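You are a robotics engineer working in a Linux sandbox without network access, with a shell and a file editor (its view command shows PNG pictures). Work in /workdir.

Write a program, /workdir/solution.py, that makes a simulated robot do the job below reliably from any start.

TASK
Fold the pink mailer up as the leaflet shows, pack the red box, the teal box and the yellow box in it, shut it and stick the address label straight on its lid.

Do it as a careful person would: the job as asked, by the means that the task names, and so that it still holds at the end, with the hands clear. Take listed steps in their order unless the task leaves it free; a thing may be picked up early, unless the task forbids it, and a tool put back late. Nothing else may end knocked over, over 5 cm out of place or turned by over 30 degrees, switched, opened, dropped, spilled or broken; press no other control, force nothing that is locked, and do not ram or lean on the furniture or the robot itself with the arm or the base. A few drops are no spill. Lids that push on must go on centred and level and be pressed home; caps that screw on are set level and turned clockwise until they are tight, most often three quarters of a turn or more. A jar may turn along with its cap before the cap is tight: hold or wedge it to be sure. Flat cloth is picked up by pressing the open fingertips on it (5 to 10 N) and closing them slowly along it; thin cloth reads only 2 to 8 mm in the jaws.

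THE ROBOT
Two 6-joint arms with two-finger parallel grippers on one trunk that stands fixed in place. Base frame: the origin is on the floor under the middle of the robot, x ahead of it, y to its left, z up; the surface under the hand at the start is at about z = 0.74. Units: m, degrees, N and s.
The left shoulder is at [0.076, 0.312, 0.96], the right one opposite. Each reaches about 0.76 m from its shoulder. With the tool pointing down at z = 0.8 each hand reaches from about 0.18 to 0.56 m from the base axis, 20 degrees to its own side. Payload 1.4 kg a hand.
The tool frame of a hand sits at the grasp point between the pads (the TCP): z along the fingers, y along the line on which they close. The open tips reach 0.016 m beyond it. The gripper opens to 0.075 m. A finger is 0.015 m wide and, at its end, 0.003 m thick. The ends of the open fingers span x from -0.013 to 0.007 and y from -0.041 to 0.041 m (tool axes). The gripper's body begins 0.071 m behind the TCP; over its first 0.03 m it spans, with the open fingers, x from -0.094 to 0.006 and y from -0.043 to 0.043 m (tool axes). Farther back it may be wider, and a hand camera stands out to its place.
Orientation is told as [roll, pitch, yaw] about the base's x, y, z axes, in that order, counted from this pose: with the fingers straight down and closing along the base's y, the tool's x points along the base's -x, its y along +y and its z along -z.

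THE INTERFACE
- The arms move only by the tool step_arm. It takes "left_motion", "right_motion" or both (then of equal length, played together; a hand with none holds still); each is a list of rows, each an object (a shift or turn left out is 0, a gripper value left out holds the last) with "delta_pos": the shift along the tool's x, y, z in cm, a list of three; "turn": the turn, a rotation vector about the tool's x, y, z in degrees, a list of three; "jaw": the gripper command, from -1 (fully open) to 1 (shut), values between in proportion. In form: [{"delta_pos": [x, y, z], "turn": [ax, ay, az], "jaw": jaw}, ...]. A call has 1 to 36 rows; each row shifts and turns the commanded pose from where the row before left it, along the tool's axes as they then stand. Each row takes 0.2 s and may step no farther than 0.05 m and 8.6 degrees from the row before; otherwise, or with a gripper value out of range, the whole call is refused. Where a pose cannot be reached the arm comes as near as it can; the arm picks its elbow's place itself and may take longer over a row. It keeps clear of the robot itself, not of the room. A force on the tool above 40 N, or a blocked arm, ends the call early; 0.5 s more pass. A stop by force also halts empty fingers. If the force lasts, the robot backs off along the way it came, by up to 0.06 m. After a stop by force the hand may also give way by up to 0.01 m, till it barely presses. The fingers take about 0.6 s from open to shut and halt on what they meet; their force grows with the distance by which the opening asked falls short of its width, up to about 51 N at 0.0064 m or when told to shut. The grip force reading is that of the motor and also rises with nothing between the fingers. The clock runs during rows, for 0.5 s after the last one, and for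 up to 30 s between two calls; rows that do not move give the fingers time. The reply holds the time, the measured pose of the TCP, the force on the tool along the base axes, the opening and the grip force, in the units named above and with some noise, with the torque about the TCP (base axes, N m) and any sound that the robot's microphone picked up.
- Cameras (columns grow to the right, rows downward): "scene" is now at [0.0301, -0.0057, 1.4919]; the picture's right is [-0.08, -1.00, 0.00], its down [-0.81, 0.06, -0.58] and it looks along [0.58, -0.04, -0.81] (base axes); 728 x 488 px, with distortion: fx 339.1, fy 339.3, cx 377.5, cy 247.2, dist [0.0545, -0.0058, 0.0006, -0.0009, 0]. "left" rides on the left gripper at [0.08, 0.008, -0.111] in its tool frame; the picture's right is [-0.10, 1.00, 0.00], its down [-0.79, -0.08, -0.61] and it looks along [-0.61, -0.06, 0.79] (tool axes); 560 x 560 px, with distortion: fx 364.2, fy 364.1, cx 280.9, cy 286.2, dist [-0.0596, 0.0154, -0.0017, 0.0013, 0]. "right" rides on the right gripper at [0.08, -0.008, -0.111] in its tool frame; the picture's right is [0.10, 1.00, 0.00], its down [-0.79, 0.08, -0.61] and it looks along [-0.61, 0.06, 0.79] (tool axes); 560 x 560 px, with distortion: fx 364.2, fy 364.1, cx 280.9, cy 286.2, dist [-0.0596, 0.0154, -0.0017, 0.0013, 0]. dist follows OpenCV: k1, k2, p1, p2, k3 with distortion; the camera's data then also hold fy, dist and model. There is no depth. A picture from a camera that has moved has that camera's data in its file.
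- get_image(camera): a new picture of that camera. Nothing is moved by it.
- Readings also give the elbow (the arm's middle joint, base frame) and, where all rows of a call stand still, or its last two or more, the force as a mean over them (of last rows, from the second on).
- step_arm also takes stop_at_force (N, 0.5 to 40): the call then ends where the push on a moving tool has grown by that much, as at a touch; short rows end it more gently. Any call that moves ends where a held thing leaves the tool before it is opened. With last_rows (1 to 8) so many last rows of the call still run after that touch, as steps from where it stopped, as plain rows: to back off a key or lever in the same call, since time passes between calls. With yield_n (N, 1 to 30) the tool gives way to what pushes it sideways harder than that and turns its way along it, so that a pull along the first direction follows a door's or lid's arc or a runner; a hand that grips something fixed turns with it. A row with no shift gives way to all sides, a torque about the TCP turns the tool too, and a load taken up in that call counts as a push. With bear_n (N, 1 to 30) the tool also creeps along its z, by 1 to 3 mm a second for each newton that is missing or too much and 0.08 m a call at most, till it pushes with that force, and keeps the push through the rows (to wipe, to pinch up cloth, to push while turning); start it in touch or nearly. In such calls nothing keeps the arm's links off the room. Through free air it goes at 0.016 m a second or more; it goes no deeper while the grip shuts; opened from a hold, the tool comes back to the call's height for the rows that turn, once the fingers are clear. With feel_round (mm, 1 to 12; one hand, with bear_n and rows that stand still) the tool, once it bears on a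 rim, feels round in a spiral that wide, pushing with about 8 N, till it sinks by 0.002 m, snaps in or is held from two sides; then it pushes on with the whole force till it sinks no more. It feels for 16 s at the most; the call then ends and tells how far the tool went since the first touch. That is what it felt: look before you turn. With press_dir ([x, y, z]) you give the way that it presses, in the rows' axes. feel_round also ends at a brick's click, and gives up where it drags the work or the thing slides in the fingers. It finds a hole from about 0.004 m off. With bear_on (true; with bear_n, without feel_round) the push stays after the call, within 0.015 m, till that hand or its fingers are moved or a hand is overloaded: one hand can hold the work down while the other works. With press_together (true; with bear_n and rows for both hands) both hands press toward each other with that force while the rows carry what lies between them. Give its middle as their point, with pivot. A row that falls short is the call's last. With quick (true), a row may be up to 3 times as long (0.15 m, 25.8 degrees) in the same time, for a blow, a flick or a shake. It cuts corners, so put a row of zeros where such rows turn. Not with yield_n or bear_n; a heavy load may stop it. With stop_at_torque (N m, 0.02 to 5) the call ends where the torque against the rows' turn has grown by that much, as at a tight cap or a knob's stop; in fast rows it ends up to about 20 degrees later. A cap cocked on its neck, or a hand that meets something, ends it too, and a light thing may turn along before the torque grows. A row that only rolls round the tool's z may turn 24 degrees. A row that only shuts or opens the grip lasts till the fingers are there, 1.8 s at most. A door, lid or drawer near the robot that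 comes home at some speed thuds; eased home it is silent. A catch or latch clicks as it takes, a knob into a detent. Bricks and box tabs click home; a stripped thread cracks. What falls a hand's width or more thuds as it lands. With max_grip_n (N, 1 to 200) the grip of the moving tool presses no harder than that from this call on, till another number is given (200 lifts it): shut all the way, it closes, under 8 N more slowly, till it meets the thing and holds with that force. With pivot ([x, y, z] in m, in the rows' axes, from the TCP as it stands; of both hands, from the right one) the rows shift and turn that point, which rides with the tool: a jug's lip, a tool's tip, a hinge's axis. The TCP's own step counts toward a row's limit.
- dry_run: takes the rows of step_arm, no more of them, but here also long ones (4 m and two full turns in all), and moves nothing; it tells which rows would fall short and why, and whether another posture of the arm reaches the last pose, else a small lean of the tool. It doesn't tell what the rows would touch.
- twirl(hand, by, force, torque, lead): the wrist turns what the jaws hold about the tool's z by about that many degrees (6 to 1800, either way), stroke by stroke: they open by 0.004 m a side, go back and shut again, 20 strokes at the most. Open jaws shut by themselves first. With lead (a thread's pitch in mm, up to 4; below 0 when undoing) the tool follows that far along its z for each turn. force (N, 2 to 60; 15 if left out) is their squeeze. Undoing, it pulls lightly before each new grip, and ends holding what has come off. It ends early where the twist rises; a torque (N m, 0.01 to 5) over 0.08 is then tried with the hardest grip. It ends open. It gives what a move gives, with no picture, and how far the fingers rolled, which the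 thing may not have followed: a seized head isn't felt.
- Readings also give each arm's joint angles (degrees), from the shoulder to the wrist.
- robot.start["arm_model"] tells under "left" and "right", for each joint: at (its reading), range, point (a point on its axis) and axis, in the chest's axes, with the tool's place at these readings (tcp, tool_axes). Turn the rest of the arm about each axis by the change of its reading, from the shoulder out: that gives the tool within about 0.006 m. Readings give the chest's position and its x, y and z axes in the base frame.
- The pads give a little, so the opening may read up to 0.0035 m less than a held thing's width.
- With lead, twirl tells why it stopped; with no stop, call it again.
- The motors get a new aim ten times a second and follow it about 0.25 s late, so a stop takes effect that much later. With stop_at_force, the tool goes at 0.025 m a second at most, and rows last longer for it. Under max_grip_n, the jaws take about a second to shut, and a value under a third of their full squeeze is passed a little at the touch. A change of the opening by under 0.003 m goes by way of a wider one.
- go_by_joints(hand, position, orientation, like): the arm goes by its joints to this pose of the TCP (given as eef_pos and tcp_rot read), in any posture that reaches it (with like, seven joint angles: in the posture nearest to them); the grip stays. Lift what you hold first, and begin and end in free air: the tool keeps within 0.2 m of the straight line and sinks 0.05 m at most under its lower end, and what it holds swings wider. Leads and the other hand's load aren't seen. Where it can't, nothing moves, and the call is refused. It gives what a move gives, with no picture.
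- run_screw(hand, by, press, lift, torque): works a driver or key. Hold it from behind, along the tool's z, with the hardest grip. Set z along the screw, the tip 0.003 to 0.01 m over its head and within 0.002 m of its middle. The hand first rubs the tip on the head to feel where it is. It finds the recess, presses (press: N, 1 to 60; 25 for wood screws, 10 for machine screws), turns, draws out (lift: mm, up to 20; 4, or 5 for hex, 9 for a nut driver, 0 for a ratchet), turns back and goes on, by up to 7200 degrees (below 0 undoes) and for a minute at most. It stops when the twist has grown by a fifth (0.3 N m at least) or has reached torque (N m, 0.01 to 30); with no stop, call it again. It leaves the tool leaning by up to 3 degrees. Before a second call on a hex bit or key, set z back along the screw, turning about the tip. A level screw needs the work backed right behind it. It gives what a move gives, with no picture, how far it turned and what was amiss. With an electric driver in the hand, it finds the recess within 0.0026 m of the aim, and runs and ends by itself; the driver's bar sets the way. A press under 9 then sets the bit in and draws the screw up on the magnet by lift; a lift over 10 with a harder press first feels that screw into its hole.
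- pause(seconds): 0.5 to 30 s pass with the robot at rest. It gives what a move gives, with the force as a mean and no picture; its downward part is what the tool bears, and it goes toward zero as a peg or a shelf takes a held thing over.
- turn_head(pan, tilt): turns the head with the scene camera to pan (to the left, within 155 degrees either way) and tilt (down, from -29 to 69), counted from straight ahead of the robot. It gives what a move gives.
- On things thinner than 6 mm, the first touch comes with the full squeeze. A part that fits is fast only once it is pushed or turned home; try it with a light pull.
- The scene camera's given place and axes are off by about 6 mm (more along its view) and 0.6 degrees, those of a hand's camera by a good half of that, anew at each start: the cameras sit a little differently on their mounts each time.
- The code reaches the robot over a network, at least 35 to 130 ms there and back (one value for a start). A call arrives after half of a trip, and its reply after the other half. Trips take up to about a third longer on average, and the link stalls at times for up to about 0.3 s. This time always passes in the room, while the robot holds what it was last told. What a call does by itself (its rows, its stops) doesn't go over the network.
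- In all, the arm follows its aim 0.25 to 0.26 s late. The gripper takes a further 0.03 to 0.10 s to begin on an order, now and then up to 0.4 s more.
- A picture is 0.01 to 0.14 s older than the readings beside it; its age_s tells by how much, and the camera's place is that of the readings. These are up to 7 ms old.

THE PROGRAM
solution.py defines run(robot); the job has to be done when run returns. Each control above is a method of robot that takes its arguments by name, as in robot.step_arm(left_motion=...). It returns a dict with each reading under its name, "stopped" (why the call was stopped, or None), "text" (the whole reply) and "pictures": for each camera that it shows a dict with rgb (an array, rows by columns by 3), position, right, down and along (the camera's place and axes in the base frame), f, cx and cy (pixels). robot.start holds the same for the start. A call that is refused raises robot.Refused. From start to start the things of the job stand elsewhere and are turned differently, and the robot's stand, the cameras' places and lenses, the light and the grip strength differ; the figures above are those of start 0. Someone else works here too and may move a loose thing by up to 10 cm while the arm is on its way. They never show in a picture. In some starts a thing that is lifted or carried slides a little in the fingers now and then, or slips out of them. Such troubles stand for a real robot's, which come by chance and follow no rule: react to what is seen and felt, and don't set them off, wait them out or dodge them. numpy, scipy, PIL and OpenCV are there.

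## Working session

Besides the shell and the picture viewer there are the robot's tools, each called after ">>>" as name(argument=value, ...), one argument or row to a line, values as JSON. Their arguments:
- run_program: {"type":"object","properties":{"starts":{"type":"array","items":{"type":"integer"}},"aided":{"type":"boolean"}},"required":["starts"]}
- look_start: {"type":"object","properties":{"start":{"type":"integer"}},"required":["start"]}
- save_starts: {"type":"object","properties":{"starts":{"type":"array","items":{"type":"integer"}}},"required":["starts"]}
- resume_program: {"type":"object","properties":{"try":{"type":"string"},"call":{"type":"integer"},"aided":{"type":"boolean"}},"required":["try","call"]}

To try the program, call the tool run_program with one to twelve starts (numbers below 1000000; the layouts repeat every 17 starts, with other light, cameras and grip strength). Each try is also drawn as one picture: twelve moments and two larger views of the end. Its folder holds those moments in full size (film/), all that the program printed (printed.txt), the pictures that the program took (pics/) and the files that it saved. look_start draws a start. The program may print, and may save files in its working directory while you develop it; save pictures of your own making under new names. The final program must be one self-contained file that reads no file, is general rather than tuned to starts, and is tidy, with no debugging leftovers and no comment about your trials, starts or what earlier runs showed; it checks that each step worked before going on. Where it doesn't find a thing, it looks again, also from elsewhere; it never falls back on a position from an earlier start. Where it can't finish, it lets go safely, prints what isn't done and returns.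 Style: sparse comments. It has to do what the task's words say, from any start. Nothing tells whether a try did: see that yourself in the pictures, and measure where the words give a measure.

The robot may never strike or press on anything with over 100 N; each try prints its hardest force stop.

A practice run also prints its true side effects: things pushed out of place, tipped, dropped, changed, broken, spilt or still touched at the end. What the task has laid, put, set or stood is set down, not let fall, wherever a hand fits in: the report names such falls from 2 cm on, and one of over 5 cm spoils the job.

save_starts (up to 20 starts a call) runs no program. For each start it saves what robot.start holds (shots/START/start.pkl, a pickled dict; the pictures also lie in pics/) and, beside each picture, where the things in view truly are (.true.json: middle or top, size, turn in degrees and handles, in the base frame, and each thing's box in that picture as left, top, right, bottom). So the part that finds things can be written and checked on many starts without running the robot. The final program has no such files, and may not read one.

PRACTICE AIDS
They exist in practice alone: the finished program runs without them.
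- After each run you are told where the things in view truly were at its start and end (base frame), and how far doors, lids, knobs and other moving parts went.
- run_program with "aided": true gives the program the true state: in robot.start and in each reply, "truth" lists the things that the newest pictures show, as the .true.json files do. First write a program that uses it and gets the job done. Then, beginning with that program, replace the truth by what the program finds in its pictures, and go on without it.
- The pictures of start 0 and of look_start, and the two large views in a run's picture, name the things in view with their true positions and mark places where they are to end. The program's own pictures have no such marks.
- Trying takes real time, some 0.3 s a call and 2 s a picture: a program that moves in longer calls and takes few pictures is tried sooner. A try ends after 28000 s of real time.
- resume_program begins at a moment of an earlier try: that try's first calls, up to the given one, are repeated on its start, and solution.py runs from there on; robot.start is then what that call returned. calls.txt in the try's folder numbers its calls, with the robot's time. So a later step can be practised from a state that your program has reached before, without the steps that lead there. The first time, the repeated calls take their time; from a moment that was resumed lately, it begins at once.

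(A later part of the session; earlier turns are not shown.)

>>> run_program(
  starts=[0,1,2,3,4,5,6,7,8,10,13,15],
  aided=true,
)

```text
start 0: the program crashed; ended at 211 s after 143 calls; force stops 0; side effects: none; picture: runs/091_start0/film.png
truly, at the start (base frame, m): pink mailer middle [0.481, -0.059, 0.741], turned -115.0 degrees; red box middle [0.594, 0.277, 0.759], turned -89.0 degrees; pink mailer inside top [0.485, -0.061, 0.742], turned -115.0 degrees; teal box middle [0.509, 0.276, 0.76], turned -89.0 degrees; yellow box middle [0.424, 0.275, 0.759], turned -89.0 degrees; address label middle [0.445, -0.393, 0.815], turned -78.0 degrees; pink mailer right front ear middle [0.356, -0.125, 0.741], turned to -0.0 degrees (shut 90.0, open 0.0); pink mailer front wall middle [0.403, -0.022, 0.741], turned to 0.0 degrees (shut 90.0, open 0.0); pink mailer right outer wall middle [0.429, -0.169, 0.741], turned to -0.0 degrees (shut 90.0, open 0.0); pink mailer right wall top middle [0.415, -0.2, 0.741], turned to 0.0 degrees (shut 90.0, open 0.0); pink mailer right inner wall middle [0.401, -0.229, 0.741], turned to 0.0 degrees (shut 90.0, open 0.0); pink mailer right back ear middle [0.51, -0.198, 0.741], turned to 0.0 degrees (shut 90.0, open 0.0); pink mailer left front ear middle [0.452, 0.08, 0.741], turned to -0.0 degrees (shut 90.0, open 0.0); pink mailer back wall middle [0.56, -0.096, 0.741], turned to -0.0 degrees (shut 90.0, open 0.0); pink mailer left outer wall middle [0.533, 0.051, 0.741], turned to -0.0 degrees (shut 90.0, open 0.0); pink mailer left wall top middle [0.548, 0.081, 0.741], turned to 0.0 degrees (shut 90.0, open 0.0)
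truly, at the end (base frame, m): pink mailer middle [0.428, 0.037, 0.741], turned -159.0 degrees; red box middle [0.594, 0.277, 0.759], turned -89.0 degrees; pink mailer inside top [0.429, 0.033, 0.742], turned -159.0 degrees; teal box middle [0.509, 0.276, 0.76], turned -89.0 degrees; yellow box middle [0.424, 0.275, 0.759], turned -89.0 degrees; address label middle [0.445, -0.393, 0.815], turned -78.0 degrees; pink mailer right front ear middle [0.296, 0.065, 0.765], turned to 0.4 degrees (shut 90.0, open 0.0); pink mailer front wall middle [0.402, 0.105, 0.766], turned to 55.9 degrees (shut 90.0, open 0.0); label feeder middle [0.487, -0.383, 0.777], turned -78.0 degrees; purple gift board middle [0.509, 0.276, 0.745], turned -89.0 degrees; pink mailer left front ear middle [0.508, 0.144, 0.765], turned to -0.0 degrees (shut 90.0, open 0.0); pink mailer tuck flap middle [0.45, -0.022, 0.94], turned to 1.8 degrees (shut 90.0, open 0.0); pink mailer right lid wing middle [0.349, -0.056, 0.859], turned to 0.8 degrees (shut 90.0, open 0.0); pink mailer right outer wall middle [0.313, -0.006, 0.741], turned to 0.0 degrees (shut 90.0, open 0.0); pink mailer right wall top middle [0.282, -0.018, 0.741], turned to -0.1 degrees (shut 90.0, open 0.0); pink mailer lid middle [0.448, -0.019, 0.858], turned to -3.1 degrees (shut 90.0, open 0.0)
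truly, parts that move: pink mailer right front ear turns from 90 (shut) to 0 (open) degrees: -0 at the start, -0 to 0.4 on the way, 0.4 at the end; pink mailer front wall turns from 90 (shut) to 0 (open) degrees: 0 at the start, 0 to 114.1 on the way, 55.9 at the end; pink mailer right outer wall turns from 90 (shut) to 0 (open) degrees: -0 at the start, -0 to 0.8 on the way, 0 at the end; pink mailer right wall top turns from 90 (shut) to 0 (open) degrees: 0 at the start, -0.1 to 0 on the way, -0.1 at the end; pink mailer right inner wall turns from 90 (shut) to 0 (open) degrees: 0 at the start, 0 to 0.2 on the way, 0.1 at the end; pink mailer right back ear turns from 90 (shut) to 0 (open) degrees: 0 at the start, -43.4 to 0.9 on the way, -23.3 at the end; pink mailer left front ear turns from 90 (shut) to 0 (open) degrees: -0 at the start, -0 to -0 on the way, -0 at the end; pink mailer back wall turns from 90 (shut) to 0 (open) degrees: -0 at the start, -0.1 to 159.6 on the way, 89.9 at the end
Traceback (most recent call last):
  File "solution.py", line 2050, in run
    left = work(rig)
  File "solution.py", line 1966, in work
    if attempt(rig, act, args):
       ~~~~~~~^^^^^^^^^^^^^^^^
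  File "solution.py", line 1948, in attempt
    return act(rig, *args)
  File "solution.py", line 1251, in front_wall
    work, hold = arrange(rig, front_job(rig), *[ears_job(rig, 1)] * (rig.mailer['back'] > 20))
                                               ~~~~~~~~~~~~~~~~~~~^~~~~~~~~~~~~~~~~~~~~~~~~~~
TypeError: can't multiply sequence by non-int of type 'numpy.bool'

start 1: the program crashed; ended at 277 s after 182 calls; force stops 0; side effects: none; picture: runs/091_start1/film.png
truly, at the start (base frame, m): pink mailer middle [0.379, -0.101, 0.741], turned -126.0 degrees; red box middle [0.489, 0.211, 0.759], turned -87.0 degrees; pink mailer inside top [0.382, -0.103, 0.742], turned -126.0 degrees; teal box middle [0.404, 0.207, 0.76], turned -87.0 degrees; yellow box middle [0.319, 0.203, 0.759], turned -87.0 degrees; address label middle [0.387, -0.503, 0.815], turned -103.0 degrees; pink mailer right outer wall middle [0.306, -0.199, 0.741], turned to -0.0 degrees (shut 90.0, open 0.0); pink mailer right back ear middle [0.38, -0.242, 0.741], turned to 0.0 degrees (shut 90.0, open 0.0); pink mailer right wall top middle [0.286, -0.225, 0.741], turned to 0.0 degrees (shut 90.0, open 0.0); pink mailer back wall middle [0.449, -0.152, 0.741], turned to -0.0 degrees (shut 90.0, open 0.0); pink mailer right inner wall middle [0.267, -0.252, 0.741], turned to 0.0 degrees (shut 90.0, open 0.0); pink mailer right front ear middle [0.243, -0.141, 0.741], turned to -0.0 degrees (shut 90.0, open 0.0); pink mailer front wall middle [0.309, -0.049, 0.741], turned to 0.0 degrees (shut 90.0, open 0.0); purple gift board middle [0.404, 0.207, 0.745], turned -87.0 degrees; pink mailer right lid wing middle [0.456, -0.289, 0.741], turned to 0.0 degrees (shut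 90.0, open 0.0); pink mailer left front ear middle [0.377, 0.041, 0.741], turned to -0.0 degrees (shut 90.0, open 0.0)
truly, at the end (base frame, m): pink mailer middle [0.434, -0.103, 0.741], turned -178.0 degrees; red box middle [0.489, 0.211, 0.759], turned -87.0 degrees; pink mailer inside top [0.434, -0.107, 0.742], turned -178.0 degrees; teal box middle [0.404, 0.207, 0.76], turned -87.0 degrees; yellow box middle [0.319, 0.203, 0.759], turned -87.0 degrees; address label middle [0.387, -0.503, 0.815], turned -103.0 degrees; label feeder middle [0.429, -0.513, 0.777], turned -103.0 degrees; purple gift board middle [0.404, 0.207, 0.745], turned -87.0 degrees; pink mailer right lid wing middle [0.331, -0.173, 0.858], turned to 1.2 degrees (shut 90.0, open 0.0); pink mailer tuck flap middle [0.437, -0.185, 0.938], turned to -0.8 degrees (shut 90.0, open 0.0); pink mailer right back ear middle [0.326, -0.175, 0.77], turned to -27.9 degrees (shut 90.0, open 0.0); yellow polishing cloth middle [0.54, 0.377, 0.757], its own corners [[0.442, 0.399, 0.741], [0.482, 0.38, 0.742], [0.617, 0.332, 0.741], [0.603, 0.462, 0.741]], 27% lying open; pink mailer lid middle [0.436, -0.169, 0.857], turned to -9.3 degrees (shut 90.0, open 0.0); pink mailer right inner wall middle [0.246, -0.11, 0.741], turned to 0.3 degrees (shut 90.0, open 0.0); pink mailer right wall top middle [0.278, -0.109, 0.741], turned to 0.3 degrees (shut 90.0, open 0.0); pink mailer back wall middle [0.436, -0.159, 0.772], turned to 89.1 degrees (shut 90.0, open 0.0)
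truly, parts that move: pink mailer right outer wall turns from 90 (shut) to 0 (open) degrees: -0 at the start, -0 to 1 on the way, 0 at the end; pink mailer right back ear turns from 90 (shut) to 0 (open) degrees: 0 at the start, -27.9 to 1.4 on the way, -27.9 at the end; pink mailer right wall top turns from 90 (shut) to 0 (open) degrees: 0 at the start, 0 to 0.4 on the way, 0.3 at the end; pink mailer back wall turns from 90 (shut) to 0 (open) degrees: -0 at the start, -0.2 to 160.8 on the way, 89.1 at the end; pink mailer right inner wall turns from 90 (shut) to 0 (open) degrees: 0 at the start, 0 to 0.4 on the way, 0.3 at the end; pink mailer right front ear turns from 90 (shut) to 0 (open) degrees: -0 at the start, -0 to -0 on the way, -0 at the end; pink mailer front wall turns from 90 (shut) to 0 (open) degrees: 0 at the start, 0 to 96.8 on the way, 46.6 at the end; pink mailer right lid wing turns from 90 (shut) to 0 (open) degrees: 0 at the start, 0 to 1.3 on the way, 1.2 at the end
Traceback (most recent call last):
  File "solution.py", line 2050, in run
    left = work(rig)
  File "solution.py", line 1966, in work
    if attempt(rig, act, args):
       ~~~~~~~^^^^^^^^^^^^^^^^
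  File "solution.py", line 1948, in attempt
    return act(rig, *args)
  File "solution.py", line 1251, in front_wall
    work, hold = arrange(rig, front_job(rig), *[ears_job(rig, 1)] * (rig.mailer['back'] > 20))
                                               ~~~~~~~~~~~~~~~~~~~^~~~~~~~~~~~~~~~~~~~~~~~~~~
TypeError: can't multiply sequence by non-int of type 'numpy.bool'

start 2: the program crashed; ended at 343 s after 232 calls; force stops 0; side effects: none; picture: runs/091_start2/film.png
truly, at the start (base frame, m): pink mailer middle [0.495, 0.086, 0.741], turned 170.0 degrees; red box middle [0.375, 0.336, 0.759], turned 79.0 degrees; pink mailer inside top [0.495, 0.083, 0.742], turned 170.0 degrees; teal box middle [0.458, 0.32, 0.76], turned 79.0 degrees; yellow box middle [0.541, 0.303, 0.759], turned 79.0 degrees; address label middle [0.432, -0.351, 0.815], turned -75.0 degrees; purple gift board middle [0.458, 0.32, 0.745], turned 79.0 degrees; pink mailer right front ear middle [0.399, 0.191, 0.741], turned to -0.0 degrees (shut 90.0, open 0.0); pink mailer right lid wing middle [0.36, -0.066, 0.741], turned to 0.0 degrees (shut 90.0, open 0.0); pink mailer right back ear middle [0.369, 0.023, 0.741], turned to 0.0 degrees (shut 90.0, open 0.0); pink mailer right inner wall middle [0.31, 0.12, 0.741], turned to 0.0 degrees (shut 90.0, open 0.0); pink mailer right wall top middle [0.343, 0.114, 0.741], turned to 0.0 degrees (shut 90.0, open 0.0); pink mailer right outer wall middle [0.375, 0.108, 0.741], turned to -0.0 degrees (shut 90.0, open 0.0); pink mailer front wall middle [0.511, 0.172, 0.741], turned to 0.0 degrees (shut 90.0, open 0.0); pink mailer lid middle [0.465, -0.084, 0.741], turned to 0.0 degrees (shut 90.0, open 0.0); pink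 mailer tuck flap middle [0.45, -0.165, 0.741], turned to -0.0 degrees (shut 90.0, open 0.0)
truly, at the end (base frame, m): pink mailer middle [0.435, 0.146, 0.741], turned -178.0 degrees; red box middle [0.375, 0.336, 0.759], turned 79.0 degrees; pink mailer inside top [0.435, 0.142, 0.742], turned -178.0 degrees; teal box middle [0.458, 0.32, 0.76], turned 79.0 degrees; yellow box middle [0.541, 0.303, 0.759], turned 79.0 degrees; address label middle [0.432, -0.351, 0.815], turned -75.0 degrees; pink mailer right front ear middle [0.32, 0.221, 0.761], turned to 0.2 degrees (shut 90.0, open 0.0); pink mailer right lid wing middle [0.332, 0.074, 0.844], turned to 1.0 degrees (shut 90.0, open 0.0); pink mailer right inner wall middle [0.247, 0.14, 0.741], turned to 0.1 degrees (shut 90.0, open 0.0); pink mailer right wall top middle [0.28, 0.141, 0.741], turned to 0.1 degrees (shut 90.0, open 0.0); pink mailer tuck flap middle [0.437, 0.1, 0.922], turned to -15.8 degrees (shut 90.0, open 0.0); pink mailer front wall middle [0.433, 0.225, 0.761], turned to 41.7 degrees (shut 90.0, open 0.0); pink mailer right outer wall middle [0.313, 0.142, 0.741], turned to 0.0 degrees (shut 90.0, open 0.0); purple gift board middle [0.458, 0.32, 0.745], turned 79.0 degrees; label feeder middle [0.474, -0.34, 0.777], turned -75.0 degrees; pink mailer right back ear middle [0.324, 0.071, 0.766], turned to 0.9 degrees (shut 90.0, open 0.0)
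truly, parts that move: pink mailer right front ear turns from 90 (shut) to 0 (open) degrees: -0 at the start, -0 to 0.3 on the way, 0.2 at the end; pink mailer right lid wing turns from 90 (shut) to 0 (open) degrees: 0 at the start, 0 to 1.4 on the way, 1 at the end; pink mailer right back ear turns from 90 (shut) to 0 (open) degrees: 0 at the start, 0 to 1.7 on the way, 0.9 at the end; pink mailer right inner wall turns from 90 (shut) to 0 (open) degrees: 0 at the start, 0 to 0.3 on the way, 0.1 at the end; pink mailer right wall top turns from 90 (shut) to 0 (open) degrees: 0 at the start, -0.2 to 0.2 on the way, 0.1 at the end; pink mailer right outer wall turns from 90 (shut) to 0 (open) degrees: -0 at the start, -0.1 to 1.8 on the way, 0 at the end; pink mailer front wall turns from 90 (shut) to 0 (open) degrees: 0 at the start, 0 to 110.8 on the way, 41.7 at the end; pink mailer lid turns from 90 (shut) to 0 (open) degrees: 0 at the start, -0.2 to 110.7 on the way, 55.8 at the end
Traceback (most recent call last):
  File "solution.py", line 2050, in run
    left = work(rig)
  File "solution.py", line 1966, in work
    if attempt(rig, act, args):
       ~~~~~~~^^^^^^^^^^^^^^^^
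  File "solution.py", line 1948, in attempt
    return act(rig, *args)
  File "solution.py", line 1251, in front_wall
    work, hold = arrange(rig, front_job(rig), *[ears_job(rig, 1)] * (rig.mailer['back'] > 20))
                                               ~~~~~~~~~~~~~~~~~~~^~~~~~~~~~~~~~~~~~~~~~~~~~~
TypeError: can't multiply sequence by non-int of type 'numpy.bool'

start 3: the program crashed; ended at 338 s after 211 calls; force stops 1, the hardest at 40 N; side effects: none; picture: runs/091_start3/film.png
truly, at the start (base frame, m): pink mailer middle [0.494, -0.256, 0.741], turned 24.0 degrees; red box middle [0.354, 0.074, 0.759], turned 111.0 degrees; pink mailer inside top [0.493, -0.252, 0.742], turned 24.0 degrees; teal box middle [0.433, 0.105, 0.76], turned 111.0 degrees; yellow box middle [0.512, 0.136, 0.759], turned 111.0 degrees; address label middle [0.422, -0.557, 0.815], turned -69.0 degrees; pink mailer left inner wall middle [0.322, -0.332, 0.741], turned to 0.0 degrees (shut 90.0, open 0.0); pink mailer left wall top middle [0.352, -0.319, 0.741], turned to 0.0 degrees (shut 90.0, open 0.0); pink mailer left outer wall middle [0.383, -0.305, 0.741], turned to -0.0 degrees (shut 90.0, open 0.0); pink mailer left back ear middle [0.356, -0.224, 0.741], turned to 0.0 degrees (shut 90.0, open 0.0); pink mailer left front ear middle [0.425, -0.38, 0.741], turned to -0.0 degrees (shut 90.0, open 0.0); pink mailer left lid wing middle [0.327, -0.139, 0.741], turned to 0.0 degrees (shut 90.0, open 0.0); pink mailer back wall middle [0.459, -0.176, 0.741], turned to -0.0 degrees (shut 90.0, open 0.0); pink mailer tuck flap middle [0.391, -0.022, 0.741], turned to -0.0 degrees (shut 90.0, open 0.0); pink mailer front wall middle [0.529, -0.335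, 0.741], turned to 0.0 degrees (shut 90.0, open 0.0); purple gift board middle [0.433, 0.105, 0.745], turned 111.0 degrees
truly, at the end (base frame, m): pink mailer middle [0.462, -0.116, 0.741], turned -179.0 degrees; red box middle [0.353, 0.077, 0.759], turned 111.0 degrees; pink mailer inside top [0.462, -0.12, 0.742], turned -179.0 degrees; teal box middle [0.432, 0.107, 0.76], turned 110.0 degrees; yellow box middle [0.512, 0.137, 0.759], turned 110.0 degrees; address label middle [0.422, -0.557, 0.815], turned -69.0 degrees; label feeder middle [0.462, -0.542, 0.777], turned -69.0 degrees; pink mailer right lid wing middle [0.358, -0.189, 0.858], turned to 1.1 degrees (shut 90.0, open 0.0); purple gift board middle [0.432, 0.107, 0.745], turned 110.0 degrees; pink mailer tuck flap middle [0.464, -0.201, 0.938], turned to 1.9 degrees (shut 90.0, open 0.0); pink mailer right back ear middle [0.351, -0.183, 0.77], turned to -14.9 degrees (shut 90.0, open 0.0); pink mailer lid middle [0.463, -0.187, 0.857], turned to -6.9 degrees (shut 90.0, open 0.0); yellow polishing cloth middle [0.59, 0.327, 0.757], its own corners [[0.492, 0.349, 0.741], [0.532, 0.33, 0.742], [0.667, 0.282, 0.741], [0.653, 0.412, 0.741]], 27% lying open; pink mailer right inner wall middle [0.274, -0.12, 0.741], turned to 0.2 degrees (shut 90.0, open 0.0); pink mailer right wall top middle [0.307, -0.12, 0.741], turned to 0.0 degrees (shut 90.0, open 0.0); pink mailer right front ear middle [0.347, -0.045, 0.764], turned to 0.2 degrees (shut 90.0, open 0.0)
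truly, parts that move: pink mailer left inner wall turns from 90 (shut) to 0 (open) degrees: 0 at the start, 0 to 0.1 on the way, 0 at the end; pink mailer left wall top turns from 90 (shut) to 0 (open) degrees: 0 at the start, 0 to 0.2 on the way, 0 at the end; pink mailer left outer wall turns from 90 (shut) to 0 (open) degrees: -0 at the start, -0.5 to 0.6 on the way, 0 at the end; pink mailer left back ear turns from 90 (shut) to 0 (open) degrees: 0 at the start, -34 to 0.7 on the way, -14.8 at the end; pink mailer left front ear turns from 90 (shut) to 0 (open) degrees: -0 at the start, -0 to 0.1 on the way, 0.1 at the end; pink mailer left lid wing turns from 90 (shut) to 0 (open) degrees: 0 at the start, -1 to 0.4 on the way, -0.4 at the end; pink mailer back wall turns from 90 (shut) to 0 (open) degrees: -0 at the start, -0.2 to 156 on the way, 86.2 at the end; pink mailer tuck flap turns from 90 (shut) to 0 (open) degrees: -0 at the start, -7.9 to 42.9 on the way, 1.9 at the end
Traceback (most recent call last):
  File "solution.py", line 2050, in run
    left = work(rig)
  File "solution.py", line 1966, in work
    if attempt(rig, act, args):
       ~~~~~~~^^^^^^^^^^^^^^^^
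  File "solution.py", line 1948, in attempt
    return act(rig, *args)
  File "solution.py", line 1251, in front_wall
    work, hold = arrange(rig, front_job(rig), *[ears_job(rig, 1)] * (rig.mailer['back'] > 20))
                                               ~~~~~~~~~~~~~~~~~~~^~~~~~~~~~~~~~~~~~~~~~~~~~~
TypeError: can't multiply sequence by non-int of type 'numpy.bool'

start 4: the program ran to its end; ended at 523 s after 329 calls; force stops 0; side effects: none; picture: runs/091_start4/film.png
truly, at the start (base frame, m): pink mailer middle [0.356, -0.003, 0.741], turned -76.0 degrees; red box middle [0.379, 0.272, 0.76], turned 87.0 degrees; pink mailer inside top [0.36, -0.002, 0.742], turned -76.0 degrees; teal box middle [0.463, 0.267, 0.761], turned 87.0 degrees; yellow box middle [0.548, 0.262, 0.76], turned 87.0 degrees; address label middle [0.398, -0.38, 0.815], turned -82.0 degrees; pink mailer front wall middle [0.272, -0.023, 0.741], turned to -0.0 degrees (shut 90.0, open 0.0); pink mailer right front ear middle [0.301, -0.133, 0.741], turned to -0.0 degrees (shut 90.0, open 0.0); pink mailer right outer wall middle [0.386, -0.121, 0.741], turned to 0.0 degrees (shut 90.0, open 0.0); pink mailer right wall top middle [0.394, -0.154, 0.741], turned to -0.0 degrees (shut 90.0, open 0.0); pink mailer left front ear middle [0.246, 0.087, 0.741], turned to -0.0 degrees (shut 90.0, open 0.0); pink mailer right inner wall middle [0.401, -0.185, 0.741], turned to -0.0 degrees (shut 90.0, open 0.0); pink mailer left outer wall middle [0.327, 0.116, 0.741], turned to 0.1 degrees (shut 90.0, open 0.0); pink mailer back wall middle [0.441, 0.018, 0.741], turned to 0.1 degrees (shut 90.0, open 0.0); pink mailer right back ear middle [0.466, -0.092,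 0.741], turned to 0.0 degrees (shut 90.0, open 0.0); pink mailer left wall top middle [0.319, 0.148, 0.741], turned to -0.1 degrees (shut 90.0, open 0.0)
truly, at the end (base frame, m): pink mailer middle [0.419, 0.031, 0.741], turned -168.0 degrees; red box middle [0.379, 0.261, 0.759], turned 89.0 degrees; pink mailer inside top [0.42, 0.027, 0.742], turned -168.0 degrees; teal box middle [0.464, 0.26, 0.76], turned 89.0 degrees; yellow box middle [0.549, 0.259, 0.759], turned 90.0 degrees; address label middle [0.398, -0.38, 0.815], turned -82.0 degrees; label feeder middle [0.44, -0.374, 0.777], turned -82.0 degrees; pink mailer right front ear middle [0.293, 0.08, 0.764], turned to -0.1 degrees (shut 90.0, open 0.0); purple gift board middle [0.464, 0.259, 0.745], turned 89.0 degrees; pink mailer front wall middle [0.404, 0.104, 0.765], turned to 51.6 degrees (shut 90.0, open 0.0); pink mailer right outer wall middle [0.3, 0.005, 0.741], turned to 0.4 degrees (shut 90.0, open 0.0); pink mailer right wall top middle [0.267, -0.002, 0.741], turned to 0.2 degrees (shut 90.0, open 0.0); pink mailer left front ear middle [0.514, 0.127, 0.764], turned to -0.0 degrees (shut 90.0, open 0.0); pink mailer right inner wall middle [0.235, -0.009, 0.742], turned to 0.2 degrees (shut 90.0, open 0.0); yellow polishing cloth middle [0.54, 0.477, 0.757], its own corners [[0.442, 0.499, 0.741], [0.482, 0.48, 0.742], [0.617, 0.432, 0.741], [0.603, 0.562, 0.741]], 27% lying open; teal display cloth middle [0.555, -0.585, 0.766], its own corners [[0.553, -0.573, 0.741], [0.633, -0.616, 0.741], [0.569, -0.609, 0.793], [0.448, -0.526, 0.741]], 19% lying open
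truly, parts that move: pink mailer front wall turns from 90 (shut) to 0 (open) degrees: -0 at the start, -0 to 89 on the way, 51.6 at the end; pink mailer right front ear turns from 90 (shut) to 0 (open) degrees: -0 at the start, -0.1 to -0 on the way, -0.1 at the end; pink mailer right outer wall turns from 90 (shut) to 0 (open) degrees: 0 at the start, -0.1 to 1.7 on the way, 0.4 at the end; pink mailer right wall top turns from 90 (shut) to 0 (open) degrees: -0 at the start, -0.2 to 0.3 on the way, 0.2 at the end; pink mailer left front ear turns from 90 (shut) to 0 (open) degrees: -0 at the start, -0 to -0 on the way, -0 at the end; pink mailer right inner wall turns from 90 (shut) to 0 (open) degrees: -0 at the start, -0.1 to 0.3 on the way, 0.2 at the end; pink mailer left outer wall turns from 90 (shut) to 0 (open) degrees: 0.1 at the start, -0.5 to 0.5 on the way, 0 at the end; pink mailer back wall turns from 90 (shut) to 0 (open) degrees: 0.1 at the start, -0.1 to 2.1 on the way, -0 at the end
LEFT ['fold the back wall'] FW52

start 5: the program crashed; ended at 293 s after 191 calls; force stops 0; side effects: none; picture: runs/091_start5/film.png
truly, at the start (base frame, m): pink mailer middle [0.427, -0.176, 0.741], turned -110.0 degrees; red box middle [0.524, 0.158, 0.759], turned -91.0 degrees; pink mailer inside top [0.431, -0.178, 0.742], turned -110.0 degrees; teal box middle [0.439, 0.16, 0.76], turned -91.0 degrees; yellow box middle [0.354, 0.161, 0.759], turned -91.0 degrees; address label middle [0.467, -0.48, 0.815], turned -98.0 degrees; pink mailer right front ear middle [0.308, -0.253, 0.741], turned to -0.0 degrees (shut 90.0, open 0.0); pink mailer right outer wall middle [0.385, -0.291, 0.741], turned to -0.0 degrees (shut 90.0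, open 0.0); pink mailer front wall middle [0.345, -0.147, 0.741], turned to 0.0 degrees (shut 90.0, open 0.0); pink mailer right wall top middle [0.374, -0.322, 0.741], turned to 0.0 degrees (shut 90.0, open 0.0); purple gift board middle [0.439, 0.16, 0.745], turned -91.0 degrees; pink mailer right inner wall middle [0.362, -0.353, 0.741], turned to 0.0 degrees (shut 90.0, open 0.0); pink mailer left front ear middle [0.385, -0.041, 0.741], turned to -0.0 degrees (shut 90.0, open 0.0); pink mailer right back ear middle [0.468, -0.312, 0.741], turned to 0.0 degrees (shut 90.0, open 0.0); pink mailer back wall middle [0.509, -0.206, 0.741], turned to -0.0 degrees (shut 90.0, open 0.0); pink mailer left inner wall middle [0.491, 0.0, 0.741], turned to 0.0 degrees (shut 90.0, open 0.0)
truly, at the end (base frame, m): pink mailer middle [0.425, -0.06, 0.741], turned -179.0 degrees; red box middle [0.524, 0.158, 0.759], turned -91.0 degrees; pink mailer inside top [0.425, -0.064, 0.742], turned -179.0 degrees; teal box middle [0.439, 0.16, 0.76], turned -91.0 degrees; yellow box middle [0.354, 0.161, 0.759], turned -91.0 degrees; address label middle [0.467, -0.48, 0.815], turned -98.0 degrees; purple gift board middle [0.439, 0.16, 0.745], turned -91.0 degrees; label feeder middle [0.51, -0.486, 0.777], turned -98.0 degrees; pink mailer right lid wing middle [0.32, -0.131, 0.857], turned to 1.1 degrees (shut 90.0, open 0.0); pink mailer right front ear middle [0.311, 0.013, 0.764], turned to 0.0 degrees (shut 90.0, open 0.0); pink mailer tuck flap middle [0.426, -0.152, 0.936], turned to -0.7 degrees (shut 90.0, open 0.0); pink mailer right back ear middle [0.317, -0.131, 0.77], turned to -33.2 degrees (shut 90.0, open 0.0); yellow polishing cloth middle [0.59, 0.377, 0.757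], its own corners [[0.492, 0.399, 0.741], [0.532, 0.38, 0.742], [0.667, 0.332, 0.741], [0.653, 0.462, 0.741]], 27% lying open; pink mailer front wall middle [0.424, 0.014, 0.765], turned to 53.0 degrees (shut 90.0, open 0.0); pink mailer lid middle [0.426, -0.131, 0.856], turned to -13.9 degrees (shut 90.0, open 0.0)
truly, parts that move: pink mailer right front ear turns from 90 (shut) to 0 (open) degrees: -0 at the start, -0 to -0 on the way, 0 at the end; pink mailer right outer wall turns from 90 (shut) to 0 (open) degrees: -0 at the start, -0 to 1.5 on the way, 0 at the end; pink mailer front wall turns from 90 (shut) to 0 (open) degrees: 0 at the start, 0 to 107.8 on the way, 53 at the end; pink mailer right wall top turns from 90 (shut) to 0 (open) degrees: 0 at the start, 0 to 0.3 on the way, 0.3 at the end; pink mailer right inner wall turns from 90 (shut) to 0 (open) degrees: 0 at the start, 0 to 0.2 on the way, 0.2 at the end; pink mailer left front ear turns from 90 (shut) to 0 (open) degrees: -0 at the start, -0 to -0 on the way, -0 at the end; pink mailer right back ear turns from 90 (shut) to 0 (open) degrees: 0 at the start, -33.2 to 1.4 on the way, -33.2 at the end; pink mailer back wall turns from 90 (shut) to 0 (open) degrees: -0 at the start, -0.1 to 163.1 on the way, 89.3 at the end
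Traceback (most recent call last):
  File "solution.py", line 2050, in run
    left = work(rig)
  File "solution.py", line 1966, in work
    if attempt(rig, act, args):
       ~~~~~~~^^^^^^^^^^^^^^^^
  File "solution.py", line 1948, in attempt
    return act(rig, *args)
  File "solution.py", line 1251, in front_wall
    work, hold = arrange(rig, front_job(rig), *[ears_job(rig, 1)] * (rig.mailer['back'] > 20))
                                               ~~~~~~~~~~~~~~~~~~~^~~~~~~~~~~~~~~~~~~~~~~~~~~
TypeError: can't multiply sequence by non-int of type 'numpy.bool'

start 6: the program crashed; ended at 233 s after 158 calls; force stops 0; side effects: none; picture: runs/091_start6/film.png
truly, at the start (base frame, m): pink mailer middle [0.328, -0.182, 0.741], turned -99.0 degrees; red box middle [0.485, 0.149, 0.759], turned 88.0 degrees; pink mailer inside top [0.332, -0.182, 0.742], turned -99.0 degrees; teal box middle [0.57, 0.146, 0.76], turned 88.0 degrees; yellow box middle [0.655, 0.144, 0.759], turned 88.0 degrees; address label middle [0.383, -0.497, 0.815], turned -77.0 degrees; pink mailer right outer wall middle [0.309, -0.302, 0.741], turned to -0.0 degrees (shut 90.0, open 0.0); pink mailer right back ear middle [0.395, -0.307, 0.741], turned to 0.0 degrees (shut 90.0, open 0.0); pink mailer right wall top middle [0.304, -0.335, 0.741], turned to 0.0 degrees (shut 90.0, open 0.0); pink mailer back wall middle [0.414, -0.195, 0.741], turned to -0.0 degrees (shut 90.0, open 0.0); pink mailer right inner wall middle [0.299, -0.368, 0.741], turned to 0.0 degrees (shut 90.0, open 0.0); pink mailer right front ear middle [0.226, -0.28, 0.741], turned to -0.0 degrees (shut 90.0, open 0.0); pink mailer front wall middle [0.242, -0.168, 0.741], turned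 to 0.0 degrees (shut 90.0, open 0.0); pink mailer right lid wing middle [0.483, -0.313, 0.741], turned to 0.0 degrees (shut 90.0, open 0.0); pink mailer lid middle [0.499, -0.209, 0.741], turned to -0.0 degrees (shut 90.0, open 0.0); yellow polishing cloth middle [0.54, 0.377, 0.757], its own corners [[0.442, 0.399, 0.741], [0.482, 0.38, 0.742], [0.617, 0.332, 0.741], [0.603, 0.462, 0.741]], 27% lying open
truly, at the end (base frame, m): pink mailer middle [0.428, -0.066, 0.741], turned -179.0 degrees; red box middle [0.485, 0.149, 0.759], turned 88.0 degrees; pink mailer inside top [0.428, -0.07, 0.742], turned -179.0 degrees; teal box middle [0.57, 0.146, 0.76], turned 88.0 degrees; yellow box middle [0.655, 0.144, 0.759], turned 88.0 degrees; address label middle [0.383, -0.497, 0.815], turned -77.0 degrees; label feeder middle [0.425, -0.488, 0.777], turned -77.0 degrees; pink mailer right lid wing middle [0.323, -0.138, 0.857], turned to 1.1 degrees (shut 90.0, open 0.0); yellow polishing cloth middle [0.54, 0.377, 0.757], its own corners [[0.442, 0.399, 0.741], [0.482, 0.38, 0.742], [0.617, 0.332, 0.741], [0.603, 0.462, 0.741]], 27% lying open; pink mailer tuck flap middle [0.429, -0.158, 0.936], turned to -1.5 degrees (shut 90.0, open 0.0); pink mailer right front ear middle [0.314, 0.006, 0.764], turned to 0.1 degrees (shut 90.0, open 0.0); pink mailer right back ear middle [0.32, -0.138, 0.77], turned to -34.8 degrees (shut 90.0, open 0.0); pink mailer lid middle [0.429, -0.136, 0.856], turned to -14.5 degrees (shut 90.0, open 0.0); pink mailer front wall middle [0.427, 0.009, 0.765], turned to 51.8 degrees (shut 90.0, open 0.0); purple gift board middle [0.57, 0.146, 0.745], turned 88.0 degrees
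truly, parts that move: pink mailer right outer wall turns from 90 (shut) to 0 (open) degrees: -0 at the start, -0 to 1.1 on the way, 0 at the end; pink mailer right back ear turns from 90 (shut) to 0 (open) degrees: 0 at the start, -34.8 to 1.2 on the way, -34.8 at the end; pink mailer right wall top turns from 90 (shut) to 0 (open) degrees: 0 at the start, -0.1 to 0.1 on the way, 0 at the end; pink mailer back wall turns from 90 (shut) to 0 (open) degrees: -0 at the start, -0.1 to 165.1 on the way, 90 at the end; pink mailer right inner wall turns from 90 (shut) to 0 (open) degrees: 0 at the start, -0.1 to 0.1 on the way, -0 at the end; pink mailer right front ear turns from 90 (shut) to 0 (open) degrees: -0 at the start, -0 to 0.1 on the way, 0.1 at the end; pink mailer front wall turns from 90 (shut) to 0 (open) degrees: 0 at the start, 0 to 89.8 on the way, 51.8 at the end; pink mailer right lid wing turns from 90 (shut) to 0 (open) degrees: 0 at the start, 0 to 1.1 on the way, 1.1 at the end
Traceback (most recent call last):
  File "solution.py", line 2050, in run
    left = work(rig)
  File "solution.py", line 1966, in work
    if attempt(rig, act, args):
       ~~~~~~~^^^^^^^^^^^^^^^^
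  File "solution.py", line 1948, in attempt
    return act(rig, *args)
  File "solution.py", line 1251, in front_wall
    work, hold = arrange(rig, front_job(rig), *[ears_job(rig, 1)] * (rig.mailer['back'] > 20))
                                               ~~~~~~~~~~~~~~~~~~~^~~~~~~~~~~~~~~~~~~~~~~~~~~
TypeError: can't multiply sequence by non-int of type 'numpy.bool'

start 7: the program crashed; ended at 242 s after 161 calls; force stops 1, the hardest at 40 N; side effects: none; picture: runs/091_start7/film.png
truly, at the start (base frame, m): pink mailer middle [0.344, -0.25, 0.741], turned -111.0 degrees; red box middle [0.529, 0.121, 0.759], turned -91.0 degrees; pink mailer inside top [0.348, -0.251, 0.742], turned -111.0 degrees; teal box middle [0.444, 0.123, 0.76], turned -91.0 degrees; yellow box middle [0.359, 0.125, 0.759], turned -91.0 degrees; address label middle [0.365, -0.507, 0.815], turned -122.0 degrees; pink mailer right outer wall middle [0.3, -0.364, 0.741], turned to -0.0 degrees (shut 90.0, open 0.0); pink mailer back wall middle [0.425, -0.281, 0.741], turned to -0.0 degrees (shut 90.0, open 0.0); pink mailer front wall middle [0.263, -0.219, 0.741], turned to 0.0 degrees (shut 90.0, open 0.0); pink mailer right back ear middle [0.383, -0.386, 0.741], turned to 0.0 degrees (shut 90.0, open 0.0); pink mailer right front ear middle [0.223, -0.325, 0.741], turned to -0.0 degrees (shut 90.0, open 0.0); pink mailer right wall top middle [0.288, -0.395, 0.741], turned to 0.0 degrees (shut 90.0, open 0.0); pink mailer right inner wall middle [0.276, -0.425, 0.741], turned to 0.0 degrees (shut 90.0, open 0.0); pink mailer left outer wall middle [0.388, -0.136, 0.741], turned to -0.0 degrees (shut 90.0, open 0.0); pink mailer left back ear middle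 [0.464, -0.175, 0.741], turned to 0.0 degrees (shut 90.0, open 0.0); pink mailer lid middle [0.505, -0.312, 0.741], turned to -0.0 degrees (shut 90.0, open 0.0)
truly, at the end (base frame, m): pink mailer middle [0.412, -0.127, 0.741], turned 179.0 degrees; red box middle [0.529, 0.121, 0.759], turned -91.0 degrees; pink mailer inside top [0.412, -0.131, 0.742], turned 179.0 degrees; teal box middle [0.444, 0.123, 0.76], turned -91.0 degrees; yellow box middle [0.359, 0.125, 0.759], turned -91.0 degrees; address label middle [0.365, -0.507, 0.815], turned -122.0 degrees; label feeder middle [0.402, -0.529, 0.777], turned -122.0 degrees; pink mailer right lid wing middle [0.305, -0.196, 0.857], turned to 0.3 degrees (shut 90.0, open 0.0); pink mailer tuck flap middle [0.41, -0.218, 0.936], turned to 1.1 degrees (shut 90.0, open 0.0); pink mailer right back ear middle [0.302, -0.195, 0.77], turned to -33.2 degrees (shut 90.0, open 0.0); purple gift board middle [0.444, 0.123, 0.745], turned -91.0 degrees; pink mailer lid middle [0.411, -0.197, 0.856], turned to -13.9 degrees (shut 90.0, open 0.0); yellow polishing cloth middle [0.54, 0.327, 0.757], its own corners [[0.442, 0.349, 0.741], [0.482, 0.33, 0.742], [0.617, 0.282, 0.741], [0.603, 0.412, 0.741]], 27% lying open; pink mailer back wall middle [0.411, -0.183, 0.772], turned to 89.3 degrees (shut 90.0, open 0.0); pink mailer right inner wall middle [0.224, -0.124, 0.741], turned to 0.1 degrees (shut 90.0, open 0.0); pink mailer right wall top middle [0.256, -0.125, 0.741], turned to -0.1 degrees (shut 90.0, open 0.0)
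truly, parts that move: pink mailer right outer wall turns from 90 (shut) to 0 (open) degrees: -0 at the start, -0 to 0.2 on the way, 0 at the end; pink mailer back wall turns from 90 (shut) to 0 (open) degrees: -0 at the start, -0.1 to 163.5 on the way, 89.3 at the end; pink mailer front wall turns from 90 (shut) to 0 (open) degrees: 0 at the start, 0 to 91.8 on the way, 48.6 at the end; pink mailer right back ear turns from 90 (shut) to 0 (open) degrees: 0 at the start, -33.2 to 0.3 on the way, -33.2 at the end; pink mailer right front ear turns from 90 (shut) to 0 (open) degrees: -0 at the start, -0 to -0 on the way, 0 at the end; pink mailer right wall top turns from 90 (shut) to 0 (open) degrees: 0 at the start, -0.2 to 0 on the way, -0.1 at the end; pink mailer right inner wall turns from 90 (shut) to 0 (open) degrees: 0 at the start, 0 to 0.2 on the way, 0.1 at the end; pink mailer left outer wall turns from 90 (shut) to 0 (open) degrees: -0 at the start, -0.1 to 0.6 on the way, 0 at the end
Traceback (most recent call last):
  File "solution.py", line 2050, in run
    left = work(rig)
  File "solution.py", line 1966, in work
    if attempt(rig, act, args):
       ~~~~~~~^^^^^^^^^^^^^^^^
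  File "solution.py", line 1948, in attempt
    return act(rig, *args)
  File "solution.py", line 1251, in front_wall
    work, hold = arrange(rig, front_job(rig), *[ears_job(rig, 1)] * (rig.mailer['back'] > 20))
                                               ~~~~~~~~~~~~~~~~~~~^~~~~~~~~~~~~~~~~~~~~~~~~~~
TypeError: can't multiply sequence by non-int of type 'numpy.bool'

start 8: the program crashed; ended at 278 s after 184 calls; force stops 0; side effects: none; picture: runs/091_start8/film.png
truly, at the start (base frame, m): pink mailer middle [0.443, -0.156, 0.741], turned -62.0 degrees; red box middle [0.575, 0.201, 0.759], turned -78.0 degrees; pink mailer inside top [0.447, -0.155, 0.742], turned -62.0 degrees; teal box middle [0.492, 0.183, 0.76], turned -78.0 degrees; yellow box middle [0.408, 0.166, 0.759], turned -78.0 degrees; address label middle [0.518, -0.495, 0.815], turned -97.0 degrees; pink mailer front wall middle [0.367, -0.197, 0.741], turned to 0.0 degrees (shut 90.0, open 0.0); pink mailer left inner wall middle [0.354, 0.009, 0.741], turned to 0.0 degrees (shut 90.0, open 0.0); pink mailer left wall top middle [0.37, -0.02, 0.741], turned to 0.0 degrees (shut 90.0, open 0.0); pink mailer right front ear middle [0.422, -0.297, 0.741], turned to -0.0 degrees (shut 90.0, open 0.0); pink mailer left front ear middle [0.315, -0.097, 0.741], turned to -0.0 degrees (shut 90.0, open 0.0); pink mailer left outer wall middle [0.386, -0.049, 0.741], turned to -0.0 degrees (shut 90.0, open 0.0); pink mailer left back ear middle [0.465, -0.016, 0.741], turned to 0.0 degrees (shut 90.0, open 0.0); pink mailer right outer wall middle [0.501, -0.264, 0.741], turned to -0.0 degrees (shut 90.0, open 0.0); purple gift board middle [0.492, 0.183, 0.745], turned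 -78.0 degrees; pink mailer right wall top middle [0.517, -0.293, 0.741], turned to 0.0 degrees (shut 90.0, open 0.0)
truly, at the end (base frame, m): pink mailer middle [0.419, -0.067, 0.741], turned -160.0 degrees; red box middle [0.575, 0.201, 0.759], turned -78.0 degrees; pink mailer inside top [0.421, -0.071, 0.742], turned -160.0 degrees; teal box middle [0.492, 0.183, 0.76], turned -78.0 degrees; yellow box middle [0.408, 0.166, 0.759], turned -78.0 degrees; address label middle [0.518, -0.495, 0.815], turned -97.0 degrees; pink mailer right lid wing middle [0.346, -0.176, 0.856], turned to 1.1 degrees (shut 90.0, open 0.0); purple gift board middle [0.492, 0.183, 0.745], turned -78.0 degrees; pink mailer right back ear middle [0.335, -0.166, 0.77], turned to -14.7 degrees (shut 90.0, open 0.0); pink mailer tuck flap middle [0.453, -0.163, 0.934], turned to 3.2 degrees (shut 90.0, open 0.0); pink mailer front wall middle [0.394, 0.005, 0.764], turned to 47.9 degrees (shut 90.0, open 0.0); label feeder middle [0.56, -0.5, 0.777], turned -97.0 degrees; pink mailer right front ear middle [0.287, -0.033, 0.763], turned to -0.0 degrees (shut 90.0, open 0.0); pink mailer right inner wall middle [0.242, -0.13, 0.741], turned to 0.1 degrees (shut 90.0, open 0.0); pink mailer lid middle [0.445, -0.141, 0.855], turned to -12.5 degrees (shut 90.0, open 0.0); pink mailer left front ear middle [0.501, 0.042, 0.763], turned to 0.2 degrees (shut 90.0, open 0.0)
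truly, parts that move: pink mailer front wall turns from 90 (shut) to 0 (open) degrees: 0 at the start, 0 to 88.9 on the way, 47.9 at the end; pink mailer left inner wall turns from 90 (shut) to 0 (open) degrees: 0 at the start, 0 to 0.1 on the way, 0.1 at the end; pink mailer left wall top turns from 90 (shut) to 0 (open) degrees: 0 at the start, -0.2 to 0 on the way, -0.2 at the end; pink mailer right front ear turns from 90 (shut) to 0 (open) degrees: -0 at the start, -0 to -0 on the way, -0 at the end; pink mailer left front ear turns from 90 (shut) to 0 (open) degrees: -0 at the start, -0 to 0.2 on the way, 0.2 at the end; pink mailer left outer wall turns from 90 (shut) to 0 (open) degrees: -0 at the start, -0.5 to 0.7 on the way, 0.2 at the end; pink mailer left back ear turns from 90 (shut) to 0 (open) degrees: 0 at the start, -34.2 to 1.2 on the way, -14.7 at the end; pink mailer right outer wall turns from 90 (shut) to 0 (open) degrees: -0 at the start, -0 to 1.3 on the way, -0 at the end
Traceback (most recent call last):
  File "solution.py", line 2050, in run
    left = work(rig)
  File "solution.py", line 1966, in work
    if attempt(rig, act, args):
       ~~~~~~~^^^^^^^^^^^^^^^^
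  File "solution.py", line 1948, in attempt
    return act(rig, *args)
  File "solution.py", line 1251, in front_wall
    work, hold = arrange(rig, front_job(rig), *[ears_job(rig, 1)] * (rig.mailer['back'] > 20))
                                               ~~~~~~~~~~~~~~~~~~~^~~~~~~~~~~~~~~~~~~~~~~~~~~
TypeError: can't multiply sequence by non-int of type 'numpy.bool'

start 10: the program crashed; ended at 271 s after 173 calls; force stops 0; side effects: gift board was pushed out of place; picture: runs/091_start10/film.png
truly, at the start (base frame, m): pink mailer middle [0.449, 0.056, 0.741], turned -52.0 degrees; red box middle [0.506, 0.323, 0.761], turned -109.0 degrees; pink mailer inside top [0.452, 0.059, 0.742], turned -52.0 degrees; teal box middle [0.425, 0.351, 0.761], turned -109.0 degrees; yellow box middle [0.345, 0.378, 0.76], turned -109.0 degrees; address label middle [0.462, -0.295, 0.815], turned -72.0 degrees; pink mailer left inner wall middle [0.333, 0.204, 0.741], turned to -0.0 degrees (shut 90.0, open 0.0); pink mailer front wall middle [0.381, 0.003, 0.741], turned to 0.0 degrees (shut 90.0, open 0.0); pink mailer left wall top middle [0.353, 0.178, 0.741], turned to -0.0 degrees (shut 90.0, open 0.0); pink mailer left front ear middle [0.312, 0.092, 0.741], turned to 0.0 degrees (shut 90.0, open 0.0); pink mailer left outer wall middle [0.374, 0.152, 0.741], turned to -0.0 degrees (shut 90.0, open 0.0); pink mailer left back ear middle [0.446, 0.198, 0.741], turned to -0.0 degrees (shut 90.0, open 0.0); pink mailer right front ear middle [0.452, -0.085, 0.741], turned to 0.0 degrees (shut 90.0, open 0.0); purple gift board middle [0.425, 0.351, 0.746], turned -109.0 degrees; pink mailer left lid wing middle [0.52, 0.247, 0.741],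 turned to -0.1 degrees (shut 90.0, open 0.0); pink mailer right outer wall middle [0.525, -0.039, 0.741], turned to 0.0 degrees (shut 90.0, open 0.0)
truly, at the end (base frame, m): pink mailer middle [0.408, -0.103, 0.741], turned -7.0 degrees; red box middle [0.392, 0.301, 0.759], turned -138.0 degrees; pink mailer inside top [0.408, -0.099, 0.742], turned -7.0 degrees; teal box middle [0.336, 0.364, 0.76], turned -138.0 degrees; yellow box middle [0.279, 0.426, 0.759], turned -138.0 degrees; address label middle [0.462, -0.295, 0.815], turned -72.0 degrees; purple gift board middle [0.336, 0.364, 0.745], turned -138.0 degrees; pink mailer left lid wing middle [0.313, -0.013, 0.857], turned to 1.1 degrees (shut 90.0, open 0.0); pink mailer left front ear middle [0.286, -0.163, 0.763], turned to 0.0 degrees (shut 90.0, open 0.0); pink mailer tuck flap middle [0.42, -0.01, 0.937], turned to 4.1 degrees (shut 90.0, open 0.0); label feeder middle [0.503, -0.282, 0.777], turned -72.0 degrees; pink mailer front wall middle [0.398, -0.179, 0.764], turned to 47.2 degrees (shut 90.0, open 0.0); pink mailer left back ear middle [0.304, -0.026, 0.77], turned to -5.5 degrees (shut 90.0, open 0.0); pink mailer lid middle [0.418, -0.026, 0.856], turned to -4.6 degrees (shut 90.0, open 0.0)
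truly, parts that move: pink mailer left inner wall turns from 90 (shut) to 0 (open) degrees: -0 at the start, -0 to 0.1 on the way, 0 at the end; pink mailer front wall turns from 90 (shut) to 0 (open) degrees: 0 at the start, 0 to 96.2 on the way, 47.2 at the end; pink mailer left wall top turns from 90 (shut) to 0 (open) degrees: -0 at the start, -0 to 0.2 on the way, 0.1 at the end; pink mailer left front ear turns from 90 (shut) to 0 (open) degrees: 0 at the start, 0 to 0.1 on the way, 0 at the end; pink mailer left outer wall turns from 90 (shut) to 0 (open) degrees: -0 at the start, -0.1 to 2 on the way, -0 at the end; pink mailer left back ear turns from 90 (shut) to 0 (open) degrees: -0 at the start, -19 to 1.9 on the way, -5.5 at the end; pink mailer right front ear turns from 90 (shut) to 0 (open) degrees: 0 at the start, 0 to 0 on the way, -0 at the end; pink mailer left lid wing turns from 90 (shut) to 0 (open) degrees: -0.1 at the start, -0.1 to 1.3 on the way, 1.1 at the end
Traceback (most recent call last):
  File "solution.py", line 2050, in run
    left = work(rig)
  File "solution.py", line 1966, in work
    if attempt(rig, act, args):
       ~~~~~~~^^^^^^^^^^^^^^^^
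  File "solution.py", line 1948, in attempt
    return act(rig, *args)
  File "solution.py", line 1251, in front_wall
    work, hold = arrange(rig, front_job(rig), *[ears_job(rig, 1)] * (rig.mailer['back'] > 20))
                                               ~~~~~~~~~~~~~~~~~~~^~~~~~~~~~~~~~~~~~~~~~~~~~~
TypeError: can't multiply sequence by non-int of type 'numpy.bool'

start 13: the program crashed; ended at 230 s after 151 calls; force stops 0; side effects: none; picture: runs/091_start13/film.png
truly, at the start (base frame, m): pink mailer middle [0.332, -0.24, 0.741], turned -53.0 degrees; red box middle [0.301, 0.133, 0.759], turned 100.0 degrees; pink mailer inside top [0.335, -0.238, 0.742], turned -53.0 degrees; teal box middle [0.385, 0.148, 0.76], turned 100.0 degrees; yellow box middle [0.468, 0.164, 0.759], turned 100.0 degrees; address label middle [0.384, -0.503, 0.815], turned -126.0 degrees; pink mailer left inner wall middle [0.219, -0.089, 0.741], turned to 0.0 degrees (shut 90.0, open 0.0); pink mailer left back ear middle [0.332, -0.098, 0.741], turned to 0.0 degrees (shut 90.0, open 0.0); pink mailer left wall top middle [0.239, -0.116, 0.741], turned to 0.0 degrees (shut 90.0, open 0.0); pink mailer front wall middle [0.262, -0.292, 0.741], turned to 0.0 degrees (shut 90.0, open 0.0); pink mailer left lid wing middle [0.408, -0.051, 0.741], turned to 0.0 degrees (shut 90.0, open 0.0); pink mailer back wall middle [0.401, -0.188, 0.741], turned to -0.0 degrees (shut 90.0, open 0.0); pink mailer left outer wall middle [0.259, -0.142, 0.741], turned to -0.0 degrees (shut 90.0, open 0.0); purple gift board middle [0.385, 0.148, 0.745], turned 100.0 degrees; pink mailer left front ear middle [0.195, -0.201, 0.741], turned to -0.0 degrees (shut 90.0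, open 0.0); pink mailer right outer wall middle [0.405, -0.338, 0.741], turned to -0.0 degrees (shut 90.0, open 0.0)
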